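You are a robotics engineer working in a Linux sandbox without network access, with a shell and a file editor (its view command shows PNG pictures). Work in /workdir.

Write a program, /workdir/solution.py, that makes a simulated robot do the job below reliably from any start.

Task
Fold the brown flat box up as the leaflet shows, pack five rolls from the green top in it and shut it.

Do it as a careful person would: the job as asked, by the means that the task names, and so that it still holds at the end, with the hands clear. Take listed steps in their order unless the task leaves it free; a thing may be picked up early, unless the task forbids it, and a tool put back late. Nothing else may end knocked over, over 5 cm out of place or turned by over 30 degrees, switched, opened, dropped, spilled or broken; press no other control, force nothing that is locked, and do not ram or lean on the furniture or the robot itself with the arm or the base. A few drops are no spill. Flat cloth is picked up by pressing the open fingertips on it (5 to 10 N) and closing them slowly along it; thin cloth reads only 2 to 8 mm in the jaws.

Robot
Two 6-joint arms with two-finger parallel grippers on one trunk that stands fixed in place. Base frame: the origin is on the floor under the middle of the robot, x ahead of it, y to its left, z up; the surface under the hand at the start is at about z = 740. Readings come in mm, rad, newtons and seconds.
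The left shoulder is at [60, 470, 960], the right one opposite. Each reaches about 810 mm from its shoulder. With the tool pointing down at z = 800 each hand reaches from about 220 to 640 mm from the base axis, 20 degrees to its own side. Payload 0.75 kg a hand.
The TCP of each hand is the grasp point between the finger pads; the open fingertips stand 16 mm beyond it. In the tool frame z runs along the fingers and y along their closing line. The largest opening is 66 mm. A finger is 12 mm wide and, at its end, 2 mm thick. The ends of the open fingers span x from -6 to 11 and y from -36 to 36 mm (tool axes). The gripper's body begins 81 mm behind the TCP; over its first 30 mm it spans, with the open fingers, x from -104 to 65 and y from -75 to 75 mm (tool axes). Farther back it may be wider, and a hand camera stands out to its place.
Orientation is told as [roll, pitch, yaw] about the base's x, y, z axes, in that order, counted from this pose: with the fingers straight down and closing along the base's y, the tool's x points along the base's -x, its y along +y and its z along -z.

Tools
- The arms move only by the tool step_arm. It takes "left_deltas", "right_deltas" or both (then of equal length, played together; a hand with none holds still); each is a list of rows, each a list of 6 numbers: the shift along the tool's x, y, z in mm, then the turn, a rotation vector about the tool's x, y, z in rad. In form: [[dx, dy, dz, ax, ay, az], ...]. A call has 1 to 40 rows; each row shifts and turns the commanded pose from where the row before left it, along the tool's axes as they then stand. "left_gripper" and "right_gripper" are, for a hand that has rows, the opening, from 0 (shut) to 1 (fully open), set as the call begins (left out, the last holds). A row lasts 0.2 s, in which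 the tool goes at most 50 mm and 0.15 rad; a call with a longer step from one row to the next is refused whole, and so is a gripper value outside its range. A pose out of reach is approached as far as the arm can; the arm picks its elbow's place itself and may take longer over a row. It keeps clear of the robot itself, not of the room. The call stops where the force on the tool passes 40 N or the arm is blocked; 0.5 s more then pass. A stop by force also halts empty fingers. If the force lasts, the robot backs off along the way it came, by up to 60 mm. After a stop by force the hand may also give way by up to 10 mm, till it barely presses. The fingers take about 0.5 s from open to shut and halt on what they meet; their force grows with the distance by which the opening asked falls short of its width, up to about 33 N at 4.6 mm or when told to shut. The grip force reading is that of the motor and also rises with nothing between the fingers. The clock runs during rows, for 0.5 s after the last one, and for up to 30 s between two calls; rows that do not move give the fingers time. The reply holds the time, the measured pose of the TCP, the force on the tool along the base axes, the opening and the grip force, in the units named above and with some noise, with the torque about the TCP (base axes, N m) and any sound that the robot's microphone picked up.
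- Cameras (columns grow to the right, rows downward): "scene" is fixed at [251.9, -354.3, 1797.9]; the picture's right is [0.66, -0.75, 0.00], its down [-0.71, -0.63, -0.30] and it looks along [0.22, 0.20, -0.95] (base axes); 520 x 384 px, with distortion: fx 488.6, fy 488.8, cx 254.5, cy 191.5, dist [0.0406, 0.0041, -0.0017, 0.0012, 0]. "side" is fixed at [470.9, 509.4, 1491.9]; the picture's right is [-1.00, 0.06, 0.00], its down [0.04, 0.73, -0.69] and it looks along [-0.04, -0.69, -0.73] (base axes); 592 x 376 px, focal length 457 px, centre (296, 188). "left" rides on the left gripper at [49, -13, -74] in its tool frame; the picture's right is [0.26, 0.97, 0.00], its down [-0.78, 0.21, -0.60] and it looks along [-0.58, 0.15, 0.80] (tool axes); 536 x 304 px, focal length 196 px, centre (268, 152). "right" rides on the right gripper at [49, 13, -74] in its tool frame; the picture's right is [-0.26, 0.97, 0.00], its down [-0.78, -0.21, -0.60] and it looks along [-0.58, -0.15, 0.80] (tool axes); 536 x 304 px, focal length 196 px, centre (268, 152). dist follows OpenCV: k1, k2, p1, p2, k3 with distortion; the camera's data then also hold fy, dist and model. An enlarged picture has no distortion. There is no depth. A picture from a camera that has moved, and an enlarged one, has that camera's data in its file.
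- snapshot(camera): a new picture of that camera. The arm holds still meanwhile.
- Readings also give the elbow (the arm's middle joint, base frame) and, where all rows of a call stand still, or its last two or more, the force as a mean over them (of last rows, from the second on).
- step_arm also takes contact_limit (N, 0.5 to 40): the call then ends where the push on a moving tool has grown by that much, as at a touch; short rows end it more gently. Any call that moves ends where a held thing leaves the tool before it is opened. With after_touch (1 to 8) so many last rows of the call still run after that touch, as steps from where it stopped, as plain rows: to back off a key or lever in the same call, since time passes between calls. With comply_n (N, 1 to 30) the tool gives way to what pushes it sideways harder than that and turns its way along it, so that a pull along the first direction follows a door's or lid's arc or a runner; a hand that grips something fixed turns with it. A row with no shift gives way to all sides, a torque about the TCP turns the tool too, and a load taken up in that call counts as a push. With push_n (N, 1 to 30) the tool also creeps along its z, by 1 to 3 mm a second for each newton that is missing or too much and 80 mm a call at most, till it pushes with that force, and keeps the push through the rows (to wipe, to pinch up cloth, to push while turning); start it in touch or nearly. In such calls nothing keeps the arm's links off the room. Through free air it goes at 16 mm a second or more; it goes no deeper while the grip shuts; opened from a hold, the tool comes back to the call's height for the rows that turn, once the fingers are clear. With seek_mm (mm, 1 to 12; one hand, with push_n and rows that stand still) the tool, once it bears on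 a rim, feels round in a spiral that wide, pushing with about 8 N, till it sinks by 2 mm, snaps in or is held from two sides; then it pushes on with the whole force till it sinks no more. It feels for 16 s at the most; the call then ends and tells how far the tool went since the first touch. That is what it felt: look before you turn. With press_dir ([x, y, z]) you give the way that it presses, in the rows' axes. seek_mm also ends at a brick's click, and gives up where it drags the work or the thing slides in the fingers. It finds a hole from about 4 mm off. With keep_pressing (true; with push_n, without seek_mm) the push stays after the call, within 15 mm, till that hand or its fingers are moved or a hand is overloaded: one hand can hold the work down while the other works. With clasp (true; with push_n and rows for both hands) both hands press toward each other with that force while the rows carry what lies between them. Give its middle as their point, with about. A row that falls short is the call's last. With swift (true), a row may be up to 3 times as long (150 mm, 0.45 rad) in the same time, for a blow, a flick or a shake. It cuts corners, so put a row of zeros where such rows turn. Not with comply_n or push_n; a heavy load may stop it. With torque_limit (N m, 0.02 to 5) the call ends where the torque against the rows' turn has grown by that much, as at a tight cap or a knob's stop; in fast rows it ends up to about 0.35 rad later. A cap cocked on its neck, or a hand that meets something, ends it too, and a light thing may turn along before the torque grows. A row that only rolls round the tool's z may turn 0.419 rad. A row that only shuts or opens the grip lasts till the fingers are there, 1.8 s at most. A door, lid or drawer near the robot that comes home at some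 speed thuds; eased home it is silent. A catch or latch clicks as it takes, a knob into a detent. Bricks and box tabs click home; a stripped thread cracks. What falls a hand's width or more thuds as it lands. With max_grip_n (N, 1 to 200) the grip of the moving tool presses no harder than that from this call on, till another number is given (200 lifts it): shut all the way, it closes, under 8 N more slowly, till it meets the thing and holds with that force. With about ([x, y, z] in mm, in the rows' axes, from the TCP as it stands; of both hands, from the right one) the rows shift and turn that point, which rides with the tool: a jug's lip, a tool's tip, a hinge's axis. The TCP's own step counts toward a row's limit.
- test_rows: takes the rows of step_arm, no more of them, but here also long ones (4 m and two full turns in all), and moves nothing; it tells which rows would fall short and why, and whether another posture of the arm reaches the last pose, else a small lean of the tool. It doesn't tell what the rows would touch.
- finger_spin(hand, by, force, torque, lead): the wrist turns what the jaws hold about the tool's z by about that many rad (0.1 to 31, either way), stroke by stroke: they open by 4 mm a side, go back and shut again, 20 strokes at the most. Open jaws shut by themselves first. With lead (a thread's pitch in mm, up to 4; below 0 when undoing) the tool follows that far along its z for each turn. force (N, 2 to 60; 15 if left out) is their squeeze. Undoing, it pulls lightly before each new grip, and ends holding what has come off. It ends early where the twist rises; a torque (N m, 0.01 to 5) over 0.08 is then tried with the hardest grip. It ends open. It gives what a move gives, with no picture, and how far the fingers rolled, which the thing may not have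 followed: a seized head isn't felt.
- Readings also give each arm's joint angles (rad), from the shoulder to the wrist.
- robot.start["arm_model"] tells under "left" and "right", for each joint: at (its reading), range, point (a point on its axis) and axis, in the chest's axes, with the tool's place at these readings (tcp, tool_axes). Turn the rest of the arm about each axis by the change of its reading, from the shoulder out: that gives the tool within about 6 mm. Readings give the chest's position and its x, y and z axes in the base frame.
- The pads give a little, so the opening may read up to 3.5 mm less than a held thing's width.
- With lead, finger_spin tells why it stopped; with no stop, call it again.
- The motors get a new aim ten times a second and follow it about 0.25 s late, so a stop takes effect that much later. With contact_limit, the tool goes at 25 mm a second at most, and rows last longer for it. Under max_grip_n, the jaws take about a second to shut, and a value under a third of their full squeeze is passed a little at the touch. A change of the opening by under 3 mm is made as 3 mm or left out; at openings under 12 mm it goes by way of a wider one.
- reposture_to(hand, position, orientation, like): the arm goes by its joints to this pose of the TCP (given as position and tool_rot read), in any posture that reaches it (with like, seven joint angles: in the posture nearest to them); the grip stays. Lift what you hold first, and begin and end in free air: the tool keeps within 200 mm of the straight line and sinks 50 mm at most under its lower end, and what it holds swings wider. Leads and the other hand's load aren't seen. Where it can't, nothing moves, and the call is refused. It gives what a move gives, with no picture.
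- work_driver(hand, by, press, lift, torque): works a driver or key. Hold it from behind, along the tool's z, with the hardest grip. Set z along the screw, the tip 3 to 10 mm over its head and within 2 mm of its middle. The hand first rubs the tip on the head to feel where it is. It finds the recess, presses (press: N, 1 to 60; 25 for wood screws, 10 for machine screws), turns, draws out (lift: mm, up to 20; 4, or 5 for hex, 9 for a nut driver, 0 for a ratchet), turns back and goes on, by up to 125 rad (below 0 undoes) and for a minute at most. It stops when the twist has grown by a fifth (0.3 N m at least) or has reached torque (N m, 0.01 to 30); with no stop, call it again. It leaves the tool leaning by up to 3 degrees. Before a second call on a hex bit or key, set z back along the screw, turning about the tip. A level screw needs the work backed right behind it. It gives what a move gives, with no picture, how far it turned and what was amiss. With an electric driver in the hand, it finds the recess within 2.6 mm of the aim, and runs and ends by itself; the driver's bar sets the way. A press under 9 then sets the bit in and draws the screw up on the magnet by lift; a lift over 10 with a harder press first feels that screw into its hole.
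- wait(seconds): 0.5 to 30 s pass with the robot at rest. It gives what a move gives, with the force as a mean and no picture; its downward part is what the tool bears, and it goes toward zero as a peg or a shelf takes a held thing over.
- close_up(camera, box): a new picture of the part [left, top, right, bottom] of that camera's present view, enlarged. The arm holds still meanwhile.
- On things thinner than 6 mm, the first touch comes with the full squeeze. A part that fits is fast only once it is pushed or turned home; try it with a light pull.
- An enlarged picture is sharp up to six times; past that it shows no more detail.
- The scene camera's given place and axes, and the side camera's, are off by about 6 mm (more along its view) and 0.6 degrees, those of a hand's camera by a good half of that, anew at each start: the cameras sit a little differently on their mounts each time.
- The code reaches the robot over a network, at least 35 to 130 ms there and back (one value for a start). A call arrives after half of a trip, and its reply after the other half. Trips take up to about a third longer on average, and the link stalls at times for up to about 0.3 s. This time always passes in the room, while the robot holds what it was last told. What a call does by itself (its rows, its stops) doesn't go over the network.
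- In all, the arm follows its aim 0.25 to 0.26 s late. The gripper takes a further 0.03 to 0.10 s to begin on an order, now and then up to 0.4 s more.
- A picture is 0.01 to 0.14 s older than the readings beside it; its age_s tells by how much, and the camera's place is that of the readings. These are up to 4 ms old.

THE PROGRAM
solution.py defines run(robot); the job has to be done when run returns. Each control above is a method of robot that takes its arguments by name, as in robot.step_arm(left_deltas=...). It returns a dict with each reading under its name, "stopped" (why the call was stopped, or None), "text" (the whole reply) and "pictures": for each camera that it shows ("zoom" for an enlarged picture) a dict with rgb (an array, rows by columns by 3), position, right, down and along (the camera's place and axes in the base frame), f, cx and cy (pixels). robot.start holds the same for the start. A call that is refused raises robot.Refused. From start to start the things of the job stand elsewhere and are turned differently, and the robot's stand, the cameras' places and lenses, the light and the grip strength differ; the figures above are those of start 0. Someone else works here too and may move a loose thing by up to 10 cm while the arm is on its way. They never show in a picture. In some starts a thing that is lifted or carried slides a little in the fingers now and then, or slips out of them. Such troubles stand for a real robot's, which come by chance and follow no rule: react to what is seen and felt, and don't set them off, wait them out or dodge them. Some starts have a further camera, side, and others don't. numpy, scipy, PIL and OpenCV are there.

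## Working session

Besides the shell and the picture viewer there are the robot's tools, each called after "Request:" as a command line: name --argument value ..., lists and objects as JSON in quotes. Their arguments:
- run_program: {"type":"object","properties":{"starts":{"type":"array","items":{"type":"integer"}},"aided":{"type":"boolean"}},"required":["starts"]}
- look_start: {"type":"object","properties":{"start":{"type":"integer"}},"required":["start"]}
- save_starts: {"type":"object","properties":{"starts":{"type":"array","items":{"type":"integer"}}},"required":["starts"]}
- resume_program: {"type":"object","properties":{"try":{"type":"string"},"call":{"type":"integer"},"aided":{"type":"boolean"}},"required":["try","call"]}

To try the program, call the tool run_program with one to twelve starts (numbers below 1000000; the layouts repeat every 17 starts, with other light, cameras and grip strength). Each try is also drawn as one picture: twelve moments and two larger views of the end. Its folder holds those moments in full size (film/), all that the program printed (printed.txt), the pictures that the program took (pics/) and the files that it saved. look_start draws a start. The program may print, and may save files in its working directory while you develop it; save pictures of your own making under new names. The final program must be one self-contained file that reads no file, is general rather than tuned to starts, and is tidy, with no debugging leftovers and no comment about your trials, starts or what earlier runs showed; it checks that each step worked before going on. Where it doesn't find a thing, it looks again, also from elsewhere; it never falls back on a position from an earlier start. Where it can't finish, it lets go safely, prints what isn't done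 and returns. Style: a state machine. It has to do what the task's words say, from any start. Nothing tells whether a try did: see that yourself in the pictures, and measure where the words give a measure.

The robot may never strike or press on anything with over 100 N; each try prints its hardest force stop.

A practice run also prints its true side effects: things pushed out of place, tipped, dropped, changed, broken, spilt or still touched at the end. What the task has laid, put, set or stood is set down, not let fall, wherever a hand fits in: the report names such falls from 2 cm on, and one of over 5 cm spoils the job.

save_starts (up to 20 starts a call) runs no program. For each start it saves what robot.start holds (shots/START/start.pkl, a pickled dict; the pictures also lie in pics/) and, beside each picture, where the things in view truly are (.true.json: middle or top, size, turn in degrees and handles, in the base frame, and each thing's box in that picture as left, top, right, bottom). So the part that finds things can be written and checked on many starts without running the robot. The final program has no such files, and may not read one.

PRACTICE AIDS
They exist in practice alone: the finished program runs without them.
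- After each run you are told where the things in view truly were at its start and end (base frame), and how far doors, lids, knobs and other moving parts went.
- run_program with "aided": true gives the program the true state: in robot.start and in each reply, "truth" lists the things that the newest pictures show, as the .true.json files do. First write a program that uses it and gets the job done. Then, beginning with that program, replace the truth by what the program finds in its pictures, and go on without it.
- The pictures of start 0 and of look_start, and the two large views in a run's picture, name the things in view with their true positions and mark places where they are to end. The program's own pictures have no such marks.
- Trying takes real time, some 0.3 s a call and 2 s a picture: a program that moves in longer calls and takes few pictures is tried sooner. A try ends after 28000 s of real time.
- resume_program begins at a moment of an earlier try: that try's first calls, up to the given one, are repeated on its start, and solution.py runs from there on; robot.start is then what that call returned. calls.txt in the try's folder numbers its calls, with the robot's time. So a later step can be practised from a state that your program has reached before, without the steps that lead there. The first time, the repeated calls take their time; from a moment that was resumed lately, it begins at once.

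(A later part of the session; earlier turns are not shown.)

```bash
cd /workdir && ls && wc -l src/*.py && cat src/6_job.py
```

```text
build.py
dev
ed.py
l.sh
last.sh
lk.py
lock.sh
mock.py
mock_extra.py
p.sh
passes.py
pics
r.sh
runs
seg.sh
shots
shut.sh
solution.py
src
src_070
src_082
src_101
src_103
start0
sum.sh
tmp
v.sh
   268 src/1_geometry.py
   358 src/2_vision.py
   119 src/3_world.py
   236 src/4_rig.py
   206 src/5_moves.py
   813 src/6_job.py
   118 src/dev.py
    17 src/x1.py
  2135 total
# ------------------------------------------------------------------------------------------------------------- job

PARKED = {"left": frame(DOWN, (300, 430, 1000)), "right": frame(DOWN, (300, -600, 1000))}
SIDES_PLACE = on_table(420, -255)
FOLDING_PLACE = on_table(395, -85)
ROLL_AREA = (220, -260), (700, 340)
ROLL_SEATS = ((48, -43), (-48, -43), (48, 37), (-48, 37), (0, -3))
EARS = {end: [f"{side} {end} ear" for side in ("near", "far")] for end in ("back", "front")}
EAR_SWEEP = 168
LOCKING_HOLD = -57
OVER_ROLLS, OVER_WALLS = 27, 62
LID_FLAPS = {"near wing": (93, 165), "far wing": (93, 165), "tuck": (55, 125)}
LOCKED = {**front_folds(90, 180), "near side": 89, "far side": 89, "near front ear": 90, "far front ear": 90}
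OPEN_FRONTS = [front_folds(front, lip) for front in range(0, 67, 6) for lip in range(0, 73, 8)]
OPEN_FRONTS += [{"front": front, "rim": rim, "inner": inner}
                for front in range(30, 67, 6) for rim in (20, 36, 50) for inner in (44, 56, 68)]
FRONT_OPTIONS = OPEN_FRONTS + [front_folds(90, 180)]
LOCK_OPTIONS = [{**LOCKED, **option, "near side": 76, "far side": 76} for option in OPEN_FRONTS] + [LOCKED]
LIP_OPTIONS = [{"rim": rim, "inner": inner} for rim in range(30, 81, 10) for inner in range(10, 81, 10)]
LID_GUESSES = [{"back": back, "lid": lid} for back, lid in ((0, 0), (24, 0), (45, 15), (52, 47), (88, 90))]
LID_OPTIONS = [{"back": back, "lid": lid} for back in range(0, 91, 6) for lid in range(0, 97, 6)]


def options_for(name):
    return [{name: fold} for fold in range(0, 101, 3)]


class Job:
    """The state machine. Each state does one step, checks it and gives the next state."""

    def __init__(self, robot):
        self.robot, self.world = robot, World()
        self.left, self.right = (Hand(name, robot, self.world) for name in ("left", "right"))
        self.left.other, self.right.other = self.right, self.left
        self.scene = View("scene", robot.start["pictures"]["scene"])
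        self.rolls, self.green, self.packed = [], None, []
        self.pinning = None

    # ---- looking

    def park(self, *hands):
        for hand in hands or (self.left, self.right):
            if apart(hand.goal, PARKED[hand.name])[0] > 20:
                hand.travel(PARKED[hand.name], OPEN, above=230)

    def scene_view(self, points=None):
        """A picture from the scene camera, enlarged to the part that holds the points if there are any."""
        if points is None:
            picture = self.robot.snapshot(camera="scene")["pictures"]["scene"]
        else:
            self.scene.pose = self.world.camera(self.scene)
            at = self.scene.project(points)
            part = np.clip([*at.min(0), *at.max(0)], 0, [*self.scene.size] * 2)
            picture = self.robot.close_up(camera="scene", box=[int(v) for v in part])["pictures"]["zoom"]
        view = View("scene", picture)
        view.pose = self.world.camera(view)
        return view

    def locate(self, yaws, guesses=({},)):
        """Finds the box anywhere in the scene camera's picture, with the best of some guesses at its folds."""
        self.park()
        view = self.scene_view()
        near = self.world.x[:2] if self.world.x[:2].any() else vec(450, -200)
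        found = [(*find_box(view, {**self.world.folds(), **guess}, near, yaws), guess) for guess in guesses]
        place, quality, guess = max(found, key=lambda entry: entry[1])
        if quality < 0.3:
            raise Setback("the box is not in the picture")
        for index, (value, sigma) in enumerate(zip(place, (20, 20, 0.06))):
            self.world.reset(index, value, sigma)
        self.world.expect(guess, 8)
        self.world.see(view)

    def observe(self, hand, options=(), slack=4.0, earlier=()):
        """Looks at the box with a hand's camera; it may have slid by about `slack` since the last look."""
        self.world.loosen(slack, slack / 4)
        view = hand.look()
        if not (self.world.see(view, options, 12, earlier) or self.world.see(view, options, 40, earlier)):
            raise Setback("the box does not look as expected")
        return view

    def look_from(self, hand, pose, options=(), slack=4.0, above=110, earlier=()):
        pose = within_reach(hand.name, pose)
        if pose is None:
            raise Setback("the box is out of reach")
        hand.travel(pose, OPEN, above)
        return self.observe(hand, options, slack, earlier)

    def calibrate(self, hand, centre, views):
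        """Looks at the box in several postures, which tells how far off the arm's joints read."""
        for offset, toward, tilt, spin in views:
            tip = apply(self.world.box(), centre) + offset
            back = unit((SHOULDER[hand.name] - tip) * (1, 1, 0))
            while spare_reach(hand.name, pointing(tip, toward, tilt, spin)) < 20:
                tip = tip + 10 * back
            self.look_from(hand, pointing(tip, toward, tilt, spin), slack=0.3)

    def list_rolls(self):
        """Finds the rolls on the green top and maps where the top is free."""
        self.park()
        grid = level_grid(*ROLL_AREA, 5, TABLE_Z)
        views = [self.scene_view(grid[::10, ::10].reshape(-1, 3))]
        self.left.travel(pointing(vec(500, 230, TABLE_Z + 220)), OPEN)
        views.append(self.left.look())
        self.rolls, green = [], np.zeros(grid.shape[:2], bool)
        for view in views:
            if len(self.rolls) + len(self.packed) < ROLLS:
                self.rolls += [roll for roll in find_rolls(view, *ROLL_AREA) if not self.in_box(roll)
                               and all(np.linalg.norm(roll - other) > 45 for other in self.rolls)]
            card, seen = view.from_above(view.card, grid)
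            green |= (card < -0.3) & seen
        for roll in self.rolls:
            green |= np.linalg.norm(grid[..., :2] - roll, axis=2) < ROLL_RADIUS + 14
        green = cv2.morphologyEx(green.astype(np.uint8), cv2.MORPH_CLOSE, np.ones((3, 3), np.uint8))
        margin = 5 * cv2.distanceTransform(green, cv2.DIST_L2, 5)
        self.green = [grid[margin > least][:, :2] for least in (ROLL_RADIUS + 10, ROLL_RADIUS - 2)]

    def rolls_in_box(self):
        view = self.look_from(self.left, self.world.box() @ pointing(vec(-40, 85, 125), -70, 5))
        middle = self.world.x[:2]
        return [roll for roll in find_rolls(view, middle - 110, middle + 110, TABLE_Z + CARD, 1.0)
                if self.in_box(roll)]

    def in_box(self, point):
        return (np.abs(apply(inverse(self.world.box()), vec(*point, 0))[:2]) < (106, 81)).all()

    # ---- holding and shifting the box

    def pin(self, hand):
        """Holds the base down with a hand's open fingertips, leaning away from the other hand."""
        if self.pinning is hand:
            return
        self.unpin()
        end = -1 if hand is self.right else 1

        def pose(height):
            return self.world.box() @ pointing(vec(0, 68 * end, height + 2.3), -90 * end, 28, 180)

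        hand.other.travel(self.world.box() @ pointing(vec(0, -200 * end, 110), 90 * end, 20))
        hand.travel(pose(90), 46, settle=1, tolerance=3)
        hand.move([pose(10)], step=25, settle=1)
        self.pinning = hand
        hand.send(hand.plan([pose(2)], 4, 0.1) + hand.plan([pose(1)], 0.3, 0.1, 22))

    def unpin(self):
        hand, self.pinning = self.pinning, None
        if hand:
            start = hand.goal
            hand.send(hand.plan([up(5) @ start], 2, 0.1) + hand.plan([up(95) @ start], 30, 0.1))

    def drag_blank(self):
        """Shifts and turns the flat blank, with the fingertips pressed on it, until its near side lies handy."""
        hand = self.right
        for _ in range(4):
            turned = on_table(*self.world.x[:2], np.clip(self.world.x[2], -0.15, 0.5))
            nearest = apply(turned, np.vstack(list(CORNERS.values())))[:, 0].min()
            by = max(266 - apply(turned, vec(-160, 0, 0))[0], min(200 - nearest, 0))
            askew = apart(turned, self.world.box())[1] > 9
            if -30 < by < 10 and not askew:
                return

            def pose(height, k=0.0):
                held = pointing(vec(0, -230 if askew else -40, height))
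                return between(self.world.box(), shift(by, 0, 0) @ turned, k) @ held

            self.look_from(hand, pose(70))
            hand.move([pose(10)], step=20)
            hand.send(hand.plan([pose(2)], 4, 0.1) + hand.plan([pose(1)], 0.5, 0.1, 10)
                      + hand.plan([pose(1, k) for k in (0.3, 0.6, 1)], 12, 0.05, 10)
                      + hand.plan([pose(5, 1)], 2, 0.1) + hand.plan([pose(70, 1)], 30, 0.1))
            self.locate(self.world.x[2] + np.radians(np.arange(-60, 61, 4)))

    def bring(self, goal, mm=14, degrees=4):
        """Slides the box by its near side wall until it stands at the goal."""
        hand = self.right
        for _ in range(3):
            distance, angle = apart(self.world.box(), goal)
            if distance < mm and angle < degrees:
                return
            self.unpin()
            self.park(self.left)
            across, fold = Across(hand, "near side"), max(self.world.fold("near side"), 84)

            def pose(width, lift=0.0):
                return up(lift) @ across.middle(36 * xz(fold) - HALF * EZ, fold - 90, width)

            hand.travel(pose(40, 45), 40)
            self.observe(hand)
            hand.move([pose(40)], step=15, settle=1)
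            hand.push([pose(2)], 0)
            start = self.world.box()
            path = [between(start, goal, k) @ inverse(start) @ pose(2, 1.5) for k in np.linspace(0, 1, 6)]
            hand.push(path + [up(-1.5) @ path[-1]], step=20, twist=0.06)
            self.world.moved_to(goal)
            hand.set_width(40, rows=1)
            hand.move([pose(40, 70)])
            self.observe(hand, slack=8)
        raise Setback("the box does not come to its place")

    def hold_front(self, along, lean):
        """Takes the locked front wall in the left hand's jaws."""
        hand = self.left
        across = Across(hand, "front", along, lean)
        hand.travel(across.middle(vec(-3.5, 0, 75), 0, 36), 36)
        self.observe(hand)
        hand.move([across.middle(vec(-3.5, 0, 14), 0, 36)], step=15, settle=1)
        hand.set_width(0)
        if not 5 < hand.width < 14:
            raise Setback("the front wall is not in the jaws")

    def let_front_go(self):
        self.left.push([self.left.goal] * 2, 34, FULL_GRIP)
        self.left.move([up(65) @ self.left.goal])

    # ---- folding

    def measure_flap(self, across, name):
        """Gives a flap's fold, seen from high up outside its crease and from inside."""
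        views = []
        for out, height, back, slack in ((50, 190, 50, 12), (-55, 110, 60, 0.5)):
            pose = across.middle(vec(out, 0, height), 0, OPEN) @ shift(back, 0, 0)
            views.append(self.look_from(across.hand, pose, options_for(name), slack, earlier=views))
        return self.world.fold(name)

    def fold_flap(self, name, enough, last):
        """Folds a flap over with the right hand, pass by pass, until it stays up by itself."""
        hand, reached = self.right, 0.0
        for _ in range(10):
            across = Across(hand, name, FLAP_ALONG[name])
            if self.measure_flap(across, name) >= enough - (6 if reached > last - 5 else 0):
                return
            work = FlapPass(across, name)
            hand.move([work.over(70), work.over()], work.width)
            self.observe(hand, slack=0.5)
            work = FlapPass(across, name)
            work.land()
            reached = work.fold(last)
            self.world.expect({name: max(rest_after(reached), work.start)}, 10)
            self.world.expect({ear: self.world.fold(ear) for ear in carried_by([name]) - {name}}, 1.5)
        raise Setback(f"the {name} does not stay up")

    def sweep_ear(self, hand, name):
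        """Turns an ear in, far past its place. The finger pushes low, so that the side wall doesn't give instead."""
        def pose(fold):
            return ear_pose(hand, name, fold)

        astride = ear_pose(hand, name, 0, OPEN, 32)
        hand.travel(up(65) @ astride, OPEN)
        self.observe(hand, slack=1)
        hand.move([up(10) @ ear_pose(hand, name, 0, OPEN, 32)], step=20, settle=1, tolerance=2)
        hand.push([ear_pose(hand, name, 0, gap=6)], 20, step=4, settle=1)
        for folds in np.split(np.linspace(0, EAR_SWEEP, 18), 6):
            hand.push([pose(fold) for fold in folds], step=6)
        hand.push([pose(EAR_SWEEP + 6)], step=8)
        hand.push([pose(fold) for fold in np.linspace(EAR_SWEEP, 75, 6)] + [up(75) @ pose(75)], step=15)
        self.world.expect({name: 85, PANELS[name][0]: 72}, 6)

    def turn_ears_in(self, hand, end):
        self.bring(FOLDING_PLACE, 20, 6)
        self.pin(hand.other)
        for name in EARS[end]:
            for _ in range(3):
                if self.world.fold(name) > 72:
                    break
                self.sweep_ear(hand, name)
                self.look_from(hand, self.world.box() @ ear_view(name), options_for(name))
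            else:
                raise Setback(f"the {name} does not stay in")

    def look_at_front(self):
        """Gives the folds of the front wall and of its lip, the rim with the inner wall."""
        across = Across(self.left, "front")
        self.look_from(self.left, across.outer(vec(75, 0, 120), -5) @ shift(45, 0, 0), FRONT_OPTIONS)
        return max(self.world.fold("front"), 0), max(self.world.fold("rim") + self.world.fold("inner"), 0)

    def lift_front(self, front, lip):
        """Goes under the raised lip and carries the front wall upright."""
        hand = self.left
        across = Across(hand, "front")

        def outer(point):
            return across.outer(point, -35)

        depth = min((lip_point(front, lip, 57.5)[2] - 2) / sin(50), 32)
        path = [lip_point(front + b, l, 57.5) - depth * xz(max(front + b + l, 50)) for b, l in ((0, lip), (0, 35), (5, 50))]
        hand.travel(outer(path[0] + vec(45, 0, 25)), OPEN)
        hand.move([outer(path[0] + vec(20, 0, 1)), outer(path[0] + vec(4, 0, 0))], step=10, settle=1)
        rise = ((10, 45, 20), (20, 42, 14), (35, 38, 14), (50, 36, 14), (65, 36, 14), (80, 36, 14), (94, 36, 14))
        path += [lip_point(*stage) for stage in rise if stage[0] > front + 5]
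        hand.push([outer(point) for point in path], step=5)
        back = lip_point(70, 30, 14), lip_point(50, 25, 14), lip_point(45, 22, 14, 25), lip_point(45, 22, 70, 45)
        hand.push([outer(point) for point in back], step=10)
        self.world.expect(front_folds(40, 24), 10)
< truncated lines 330-529 >
...imed) < 20:
                break
            hand.travel(up(55 if self.in_box(roll) else 45) @ take, OPEN, above=100)
            seen = [found for found in find_rolls(hand.look(), roll - 110, roll + 110, take[2, 3] - 23, 1.0)
                    if all(np.linalg.norm(found - other) > 25 for other in others)]
            if not seen:
                raise Setback("a roll is not where it was")
            aimed, roll = roll, min(seen, key=lambda found: np.linalg.norm(found - roll))
        else:
            raise Setback("a roll does not stay where it is")
        hand.move([up(22) @ take], settle=1, tolerance=2)
        hand.move([take], step=15, settle=1)
        hand.set_width(0)
        if not 48 < hand.width < 57:
            raise Setback("the roll is not in the jaws")
        hand.taken_at = take
        if self.in_box(spot) and not self.in_box(roll):
            local = apply(inverse(self.world.box()), vec(*spot, 0))
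            entry = frame(pos=self.world.box()[:3, :3] @ vec(-0.4 * local[0], 12 - local[1], 0)) @ put
            hand.travel(up(OVER_WALLS) @ entry, above=OVER_WALLS + 23, then=[up(OVER_ROLLS) @ entry, up(OVER_ROLLS) @ put],
                        settle=1, tolerance=2)
        else:
            hand.travel(up(OVER_ROLLS) @ put, above=OVER_ROLLS + 23, settle=1, tolerance=2)
        self.set_down(hand, put)
        return spot

    @staticmethod
    def set_down(hand, pose):
        hand.move([up(1) @ pose], step=15, settle=1)
        hand.taken_at, held = None, hand.width > 46
        hand.set_width(60, rows=1)
        hand.move([up(70) @ pose])
        if not held:
            raise Setback("the roll has slipped from the jaws")

    def shift_roll(self, hand, index, allowed, cost):
        """Carries a roll low over the top to the best of the allowed spots that is free."""
        others = self.rolls[:index] + self.rolls[index + 1:]
        spots = [spot for area in self.green for spot in sorted(filter(allowed, area), key=cost)
                 if all(np.linalg.norm(spot - other) > 63 for other in others)]
        self.rolls[index] = self.carry(hand, self.rolls[index], spots, others)

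    @staticmethod
    def is_aside(point, margin=0):
        return (point - margin > (270, 165)).all() and np.linalg.norm(point - SHOULDER["left"][:2]) + margin < 650

    def put_rolls_aside(self):
        """Brings all rolls on the top to the left, off the place where the box is folded and near the left hand."""
        for index in sorted(range(len(self.rolls)), key=lambda i: -self.rolls[i][1]):
            if self.is_aside(self.rolls[index]):
                continue
            left, right = (np.linalg.norm(self.rolls[index] - SHOULDER[name][:2]) for name in ("left", "right"))
            if left > max(right, 680):
                self.park(self.left)
                self.shift_roll(self.right, index, lambda spot: spot[0] > 330,
                                lambda spot: np.linalg.norm(spot - (380, -10)))
                self.park(self.right)
            self.shift_roll(self.left, index, lambda spot: self.is_aside(spot, 12),
                            lambda spot: 5 * abs(spot[1] - 210) + spot[0])

    # ---- states

    def survey(self):
        self.locate(np.radians(np.arange(-180, 180, 4)))
        self.calibrate(self.right, vec(0, -70, 0), (((-60, -50, 115), 80, 0, 0), ((-20, 70, 95), 110, 20, -90),
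                                                    ((-100, 40, 95), -140, 18, -130)))
        self.park(self.right)
        self.calibrate(self.left, vec(0, 150, 0), (((-20, 90, 115), -80, 20, 0), ((-90, 70, 95), -60, 15, -45),
                                                   ((20, 70, 90), -70, 35, 50)))
        return "clear"

    def clear(self):
        for _ in range(3):
            self.list_rolls()
            if len(self.rolls) < ROLLS:
                raise Setback(f"only {len(self.rolls)} rolls are to be seen")
            if all(self.is_aside(roll) for roll in self.rolls):
                return "near_side"
            self.put_rolls_aside()
        raise Setback("the rolls do not stay aside")

    def near_side(self):
        self.park(self.left)
        if self.world.fold("near side") < 30:
            self.drag_blank()
        self.fold_flap("near side", 78, 148)
        return "far_side"

    def far_side(self):
        self.bring(SIDES_PLACE)
        self.fold_flap("far side", 78, 148)
        return "lip"

    def lip(self):
        self.bring(SIDES_PLACE, 35, 12)
        self.fold_flap("rim", 20, 64)
        return "back_ears"

    def back_ears(self):
        self.turn_ears_in(self.right, "back")
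        return "front_ears"

    def front_ears(self):
        self.turn_ears_in(self.left, "front")
        return "front_wall"

    def front_wall(self):
        self.bring(FOLDING_PLACE, 30, 10)
        for _ in range(4):
            front, lip = self.look_at_front()
            if lip > 150:
                self.unpin()
                self.right.travel(self.world.box() @ pointing(vec(88, -60, 110), 90, 24, 180))
                self.hold_front(LOCKING_HOLD, -22)
                return "lock"
            if front > 26:
                return "lip_over"
            self.pin(self.right)
            self.lift_front(front, max(lip, 15))
        raise Setback("the front wall does not stay up")

    def lip_over(self):
        self.roll_lip_over()
        self.push_lip_down()
        return "lock"

    def lock(self):
        if self.clicks < 2:
            self.press_tabs_home()
        self.let_front_go()
        front, lip = self.look_at_front()
        if front < 84 or lip < 150 or self.clicks < 2:
            raise Setback("the front wall has not locked")
        self.world.expect(LOCKED, 1)
        return "lid_flaps"

    def lid_flaps(self):
        self.park(self.left)
        for name, (enough, last) in LID_FLAPS.items():
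            if self.world.fold(name) < enough - 6:
                self.bring(on_table(418, -110), 60 if name != "near wing" or self.world.x[0] > 408 else 8, 10)
                self.fold_flap(name, enough, last)
        return "to_rolls"

    def to_rolls(self):
        self.bring(FOLDING_PLACE, 50, 10)
        self.right.travel(self.world.box() @ pointing(vec(0, -220, 110), 90, 20), OPEN)
        self.hold_front(-40, -22)
        start, held = self.world.box(), self.left.goal
        goal = on_table(395, min(60, *(roll[1] - 148 for roll in self.rolls)))
        self.left.push([up(1) @ between(start, goal, k) @ inverse(start) @ held for k in (0.3, 0.6, 1)],
                       step=15, settle=1)
        self.world.moved_to(goal)
        self.let_front_go()
        return "back_wall"

    def back_wall(self):
        for _ in range(3):
            if self.look_at_lid()[0] > 15:
                self.park(self.right)
                return "pack"
            self.crease_back()
        raise Setback("the lid does not stay off the top")

    def crease_back(self):
        """Tips the empty box forward, goes under the lid and raises it once, so that it stays off the top."""
        left, right = self.left, self.right
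        self.hold_front(0, 0)
        across, box, held = Across(right, "back"), self.world.box(), left.goal
        right.travel(across.inner(vec(250, 0, 40), -45, 20), 20, above=150)

        def tipped(angle):
            return box @ about(vec(0, 83, 0), turn_deg(-EX, angle)) @ inverse(box) @ held

        left.push([tipped(angle) for angle in (5, 10, 17)], twist=0.06)
        right.push([paddle(across, back, lid, width=20) for back, lid in ((14, 0), (20, 2), (25, 4))], step=16)
        left.push([tipped(angle) for angle in (12, 6, 0)], twist=0.06, press=3)
        rise = (33, 7), (42, 9), (52, 11), (62, 12), (72, 12), (80, 12)
        right.push([paddle(across, back, lid, width=20) for back, lid in rise], step=14)
        right.push([paddle(across, back, lid, width=20) for back, lid in rise[-2::-1] + ((22, 3), (12, 0))]
                   + [across.inner(vec(260, 0, 45), -45, 20)], step=20)
        self.let_front_go()
        self.world.expect({"back": 24, "lid": 0}, 8)

    def look_at_lid(self):
        """Gives the folds of the back wall and of the lid."""
        self.look_from(self.right, self.world.box() @ pointing(vec(-150, -170, 200), 20, 5), LID_OPTIONS, above=200)
        return self.world.fold("back"), self.world.fold("lid")

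    def pack(self):
        for _ in range(ROLLS + 3):
            inside = self.rolls_in_box()
            seats = {seat: apply(self.world.box(), vec(*seat, 0))[:2] for seat in ROLL_SEATS}
            self.packed = [seat for seat in self.packed if any(np.linalg.norm(seats[seat] - roll) < 14 for roll in inside)]
            if len(self.packed) == ROLLS:
                return "shut"
            strays = [roll for roll in inside if all(np.linalg.norm(seats[seat] - roll) >= 14 for seat in self.packed)]
            if not (strays or self.rolls):
                self.list_rolls()
            if not (strays or self.rolls):
                raise Setback("a roll is missing")
            seat = next(seat for seat in ROLL_SEATS if seat not in self.packed)
            for roll in strays or self.rolls:
                others = [other for other in inside + self.rolls if other is not roll]
                if self.plan_carry(self.left, roll, [seats[seat]], others):
                    break
            self.rolls = [other for other in self.rolls if other is not roll]
            self.carry(self.left, roll, [seats[seat]], others)
            self.packed.append(seat)
        raise Setback("the rolls do not stay in their places")

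    def shut(self):
        back, lid = self.look_at_lid()
        front, behind = Across(self.left, "front"), Across(self.right, "back")
        self.look_from(self.left, poke(front, 125, 80, -35))
        self.left.move([poke(front, 100, 42), poke(front, 83, 42)], 0, step=12, settle=1)
        self.right.travel(behind.inner(vec(260, 0, 45), -45, 20), 20, above=200)
        if lid < 25:
            self.swing_lid_up(behind, back + 0.7 * lid - 9)
        else:
            self.push_back_wall_up(behind, back, lid)
        for rise in (36, 30, 25):
            reached = self.lower_lid(behind, rise)
        if reached > 33:
            raise Setback("the lid's wings do not go in")
        self.tuck_in(front, behind, reached)
        for rise in (7, 3):
            self.lower_lid(behind, rise)
        off = paddle(behind, 90, 84, 48)
        self.right.send(self.right.plan([off], 1, 0.1) + self.right.plan([off @ shift(0, 0, -70)], 20, 0.1))
        self.world.expect({"back": 88, "lid": 90, "tuck": 88, "near wing": 88, "far wing": 88,
                           "near back ear": 90, "far back ear": 90}, 2)
        return "check"

    def check(self):
        hand = self.left

        def pose(height):
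            return self.world.box() @ pointing(vec(0, 55, height), 0, 0, 90)

        self.park(self.right)
        for least in (-9, 3, 6):
            self.look_from(hand, self.world.box() @ pointing(vec(-30, 150, 110), -70, 10), LID_OPTIONS)
            gap = 180 - self.world.fold("back") - self.world.fold("lid")
            if gap > 14:
                break
            if gap < least:
                self.park()
                return "done"
            hand.travel(pose(100), 50)
            hand.move([pose(90)], step=10, settle=1)
            hand.push([pose(60), pose(54)], step=4, press=2 + max(least, 0), settle=2)
            hand.send(hand.plan([pose(60)], 2, 0.1) + hand.plan([pose(110)], 25, 0.1))
        raise Setback("the lid does not stay shut")

    def let_go(self):
        """Sets down what is carried, opens both hands and lifts them clear."""
        self.pinning = None
        for hand in (self.left, self.right):
            hand.drop_plans()
            back, hand.taken_at = hand.taken_at, None
            if back is not None and hand.width > 46:
                hand.travel(up(30) @ back, above=90)
                self.set_down(hand, back)
            elif hand.pose[2, 3] < TABLE_Z + 130:
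                hand.set_width(min(max(hand.width + 12, 30), OPEN), grip=FULL_GRIP)
                hand.move([hand.pose @ shift(0, 0, -75)], step=15)

    def recover(self, unsure):
        """Lets go, finds the box again and measures the folds that were being worked on."""
        self.let_go()
        guesses = LID_GUESSES if LID_OPTIONS in unsure else [{}]
        self.locate(self.world.x[2] + np.radians(np.arange(-45, 46, 3)), guesses)
        if unsure:
            view = self.scene_view(apply(self.world.box(), level_grid((-190, -360), (191, 221), 20, 40).reshape(-1, 3)))
            for options in unsure:
                self.world.see(view, options, reach=24)


Step = collections.namedtuple("Step", "words retry unsure")
STEPS = {
    "survey": Step("finding the box", "survey", []),
    "clear": Step("putting the rolls aside", "clear", []),
    "near_side": Step("folding up the near side", "near_side", [options_for("near side")]),
    "far_side": Step("folding up the far side", "far_side", [options_for("far side")]),
    "lip": Step("creasing the front wall's lip", "lip", [FRONT_OPTIONS]),
    "back_ears": Step("turning in the back ears", "back_ears", [options_for(ear) for ear in EARS["back"]]),
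    "front_ears": Step("turning in the front ears", "front_ears", [options_for(ear) for ear in EARS["front"]]),
    "front_wall": Step("folding up the front wall", "front_wall", [FRONT_OPTIONS]),
    "lip_over": Step("folding the lip over", "front_wall", [LOCK_OPTIONS]),
    "lock": Step("locking the front wall", "front_wall", [LOCK_OPTIONS]),
    "lid_flaps": Step("folding the lid's flaps", "lid_flaps", [options_for(flap) for flap in LID_FLAPS]),
    "to_rolls": Step("bringing the box to the rolls", "to_rolls", []),
    "back_wall": Step("creasing the back wall", "back_wall", [LID_OPTIONS]),
    "pack": Step("packing the rolls", "pack", []),
    "shut": Step("shutting the lid", "shut", [LID_OPTIONS, options_for("tuck")]),
    "check": Step("pressing the lid home", "shut", [LID_OPTIONS, options_for("tuck")]),
}
TRIES = 6


def run(robot, job=None, state="survey"):
    job = job or Job(robot)
    setbacks, failed = collections.Counter(), None
    while state != "done" and max(setbacks.values(), default=0) < TRIES:
        try:
            if failed:
                job.recover(STEPS[failed].unsure)
            failed = None
            state = getattr(job, state)()
        except (Setback, robot.Refused) as trouble:
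            failed = failed or state
            print(f"Setback in {STEPS[failed].words}: {trouble}")
            setbacks[failed] += 1
            state = STEPS[failed].retry
    if state == "done":
        print("The box is folded, packed with five rolls and shut.")
        return
    with contextlib.suppress(Setback, robot.Refused):
        job.let_go()
        job.park()
    print("Not done:", ", ".join(step.words for step in list(STEPS.values())[list(STEPS).index(state):]))
```

```bash
cd /workdir && sed -n 328,531p src/6_job.py
```

```text
            fold_to(((45, lip, -44), (65, max(lip, 25), -42), (85, max(lip, 30), -36)), 4)
            fold_to(((92, max(lip, 40), -32), (92, 60, -30)), 50)
            fold_to(((92, 82, -28),), 50)
        else:
            hand.move([across.outer(vec(140, 0, 40), -42), across.outer(vec(70, 0, 24), -42)], OPEN, step=15, settle=1)
            hand.push([across.outer(vec(1, 0, 28), -42)], step=4, settle=1)
            hand.push([across.outer(vec(1, 0, 36), -28, 46)], 46, step=4)
        self.let_side_go("near side")
        self.hold_side("far side")
        self.let_side_go("far side")
        self.world.expect({**LOCKED, **front_folds(90, 82)}, 3)
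        self.observe(self.right, LIP_OPTIONS)

    def push_lip_down(self):
        """Leads the inner wall down to the front wall; where its edge jams, the jaws are rolled to lift it."""
        hand = self.left
        across, press = Across(hand, "front", LOCKING_HOLD), 3.0

        def lead(fold, roll, r):
            point = lip_point(90, fold, r) + 3 * xz(roll) * np.clip((150 - fold) / 40, 0, 1)
            top = vec(HALF, 0, WALL) - point
            width = max(top[0] / cos(roll), top @ xz(roll - PAD_SLOPE))
            pose = across.inner(point, roll, width, np.interp(roll, (-20, 0), (-10, -22)))
            hand.push([pose], width if fold < 180 else 0, FULL_GRIP, step=4, twist=0.06, press=press,
                      at=-across.side * width / 2 * (fold < 150))
            return np.clip(press + 0.35 * (hand.pose[2, 3] - pose[2, 3]), -2, 9)

        def squeeze():
            width = max(hand.width + 6, 16)
            hand.push([across.inner(vec(-3.5 - width / 2, 0, 18), 0, width, -22)], width, twist=0.06, settle=1,
                      tolerance=4)
            hand.set_width(0, rows=3)

        for stage in ((92, -25, 36), (112, -20, 37), (130, -14, 38), (145, -8, 39), (160, -3, 40), (180, 0, 40)):
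            press = lead(*stage)
        squeeze()
        for _ in range(2):
            if hand.width > 13:
                for stage in ((154, 6, 50), (160, 14, 52), (180, 14, 52)):
                    press = lead(*stage)
                squeeze()
        if hand.width > 13:
            raise Setback("the inner wall does not come to the front wall")

    def press_tabs_home(self):
        """Presses on the ridge of the two front walls while the left hand works them, until the tabs click."""
        hand = self.right

        def pose(y, z):
            return self.world.box() @ pointing(vec(88, y, z), 90, 24, 180)

        def on_ridge():
            return hand.pose[2, 3] > pose(80, 51)[2, 3]

        self.world.expect(LOCKED, 0.5)
        self.world.expect({"rim": 70, "inner": 110}, 4)
        for y in (79, 82, 76):
            self.look_from(hand, pose(66, 100), slack=8)
            hand.move([pose(y, 63)], 14, step=6, settle=3, tolerance=1.5)
            hand.send(hand.plan([pose(y, 57)], 1.5, 0.1) + hand.plan([pose(y, 56)], 0.3, 0.1, 6))
            for z, press in ((55, 15), (54.7, 19), (54.4, 22)):
                if on_ridge() and self.clicks < 2:
                    with contextlib.suppress(Setback):
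                        hand.push([pose(y, z)], step=0.15, press=press)
                if on_ridge() and self.clicks < 2:
                    self.work_walls()
            if on_ridge():
                hand.send(hand.plan([pose(y, 57)], 1, 0.1) + hand.plan([pose(y, 75)], 10, 0.1))
            else:
                hand.drop_plans()
                hand.move([up(65) @ hand.pose], step=15)
            if self.clicks >= 2:
                break
        hand.move([pose(20, 110)])

    def work_walls(self):
        """Rolls the jaws that hold the two front walls, which drags the inner one down, and takes a new grip."""
        hand, held = self.left, self.left.goal
        for roll in (6, 12):
            hand.push([about(held[:3, 3], turn_deg(self.world.box()[:3, 0], roll)) @ held], twist=0.03, press=4)
            if self.clicks >= 2:
                return
        hand.push([hand.goal] * 2, 20)
        hand.push([held], twist=0.08)
        hand.set_width(0, rows=3)

    @property
    def clicks(self):
        return self.left.clicks + self.right.clicks

    # ---- lid

    def swing_lid_up(self, across, low):
        """Goes under the open lid and carries it over the upright back wall."""
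        hand = self.right
        hand.move([paddle(across, low, 0, width=20)], step=16)
        rise = [stage for stage in ((25, 4), (33, 7), (42, 9), (52, 11), (62, 12), (72, 12), (82, 12), (90, 13))
                if stage[0] > low + 5]
        hand.push([paddle(across, *stage, width=np.interp(stage[0], (25, 55), (20, OPEN))) for stage in rise], OPEN,
                  step=14)
        for stages in (((22, 122), (29, 100), (35, 76)), ((40, 58), (46, 53))):
            hand.push([paddle(across, 90, lid, at) for lid, at in stages], step=8, settle=1)

    def push_back_wall_up(self, across, back, lid):
        """Sets the back wall upright under a lid that is folded already, and slides one finger up onto the lid."""
        hand = self.right
        path = [across.inner(44 * xz(fold) + 4.5 * EX, -45, 20) for fold in np.linspace(back - 30, 91, 6)]
        hand.move([shift(*across.frame[:3, 0] * 50) @ path[0], path[0]], step=25, settle=1)
        hand.push(path, step=5, settle=1)
        hand.push([across.inner(vec(3, 0, WALL + 2), -45, 20)], step=3)
        for at, width in ((8, 20), (22, 35), (36, 50), (50, OPEN)):
            hand.push([paddle(across, 90, lid + 4, at, width)], width, step=5)

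    def lower_lid(self, across, rise):
        """Presses the lid down, as hard as its wings need, until it is open by this angle; gives the angle reached."""
        hand, goal, press = self.right, paddle(across, 90, 90 - rise, 48), self.right.press
        fingertip = TIP - across.side * OPEN / 2 * EY
        for _ in range(4):
            hand.push([goal], step=3, press=press, at=-across.side * OPEN / 2)
            miss = (apply(hand.pose, fingertip) - apply(goal, fingertip)) @ across.frame[:3, :3] @ xz(90 - rise)
            if miss < 1.5 or press >= 18:
                break
            press = min(press + 0.6 * miss, 18)
        return rise + math.degrees(miss / 48)

    def tuck_in(self, front, behind, rise):
        """Holds the tuck flap bent in while the lid comes down, until its end is behind the front wall."""
        hand, tuck = self.left, self.world.fold("tuck")
        hand.move([poke(front, 115, 50), poke(front, 115, 105), poke(front, *tuck_face(rise, tuck, 32, 10))],
                  step=15, settle=1)
        for folds in ((tuck, 80, 100), (118,)):
            hand.push([poke(front, *tuck_face(rise, fold, 32)) for fold in folds], step=6, settle=1)
        for aim, fold, r in ((20, 118, 30), (16, 114, 27), (12, 108, 22)):
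            rise = max(self.lower_lid(behind, aim), 12)
            hand.push([poke(front, *tuck_face(rise, fold, r))], step=4)
        hand.move([poke(front, 100, 68), poke(front, 130, 100)], step=15)

    # ---- rolls

    def hold_for(self, hand, point, tilt, others):
        """The pose in which a hand has a roll at a point of the top or of the box, or None."""
        if not self.in_box(point):
            return roll_hold(hand.name, point, tilt, others)
        return roll_hold(hand.name, point, tilt, others, TABLE_Z + CARD,
                         lambda pose: clear_of_walls(self.world.box(), pose))

    def plan_carry(self, hand, roll, spots, others):
        """The least tilted poses to take a roll and to put it on the first of the spots within reach, or None."""
        for tilt in range(0, 41, 4):
            take = self.hold_for(hand, roll, tilt, others)
            for spot in () if take is None else spots:
                put = self.hold_for(hand, spot, tilt, others)
                if put is not None:
                    return take, put, spot
        return None

    def carry(self, hand, roll, spots, others):
        """Takes a roll, carries it no higher than it must and sets it down on one of the spots; gives that spot."""
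        aimed = None
        for _ in range(5):
            plan = self.plan_carry(hand, roll, spots, others)
            if plan is None:
                raise Setback("a roll cannot be carried to its place")
            take, put, spot = plan
            if aimed is not None and np.linalg.norm(roll - aimed) < 20:
                break
            hand.travel(up(55 if self.in_box(roll) else 45) @ take, OPEN, above=100)
            seen = [found for found in find_rolls(hand.look(), roll - 110, roll + 110, take[2, 3] - 23, 1.0)
                    if all(np.linalg.norm(found - other) > 25 for other in others)]
            if not seen:
                raise Setback("a roll is not where it was")
            aimed, roll = roll, min(seen, key=lambda found: np.linalg.norm(found - roll))
        else:
            raise Setback("a roll does not stay where it is")
        hand.move([up(22) @ take], settle=1, tolerance=2)
        hand.move([take], step=15, settle=1)
        hand.set_width(0)
        if not 48 < hand.width < 57:
            raise Setback("the roll is not in the jaws")
        hand.taken_at = take
        if self.in_box(spot) and not self.in_box(roll):
            local = apply(inverse(self.world.box()), vec(*spot, 0))
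            entry = frame(pos=self.world.box()[:3, :3] @ vec(-0.4 * local[0], 12 - local[1], 0)) @ put
            hand.travel(up(OVER_WALLS) @ entry, above=OVER_WALLS + 23, then=[up(OVER_ROLLS) @ entry, up(OVER_ROLLS) @ put],
                        settle=1, tolerance=2)
        else:
            hand.travel(up(OVER_ROLLS) @ put, above=OVER_ROLLS + 23, settle=1, tolerance=2)
        self.set_down(hand, put)
        return spot

    @staticmethod
    def set_down(hand, pose):
        hand.move([up(1) @ pose], step=15, settle=1)
        hand.taken_at, held = None, hand.width > 46
        hand.set_width(60, rows=1)
        hand.move([up(70) @ pose])
        if not held:
            raise Setback("the roll has slipped from the jaws")

    def shift_roll(self, hand, index, allowed, cost):
        """Carries a roll low over the top to the best of the allowed spots that is free."""
        others = self.rolls[:index] + self.rolls[index + 1:]
        spots = [spot for area in self.green for spot in sorted(filter(allowed, area), key=cost)
                 if all(np.linalg.norm(spot - other) > 63 for other in others)]
```

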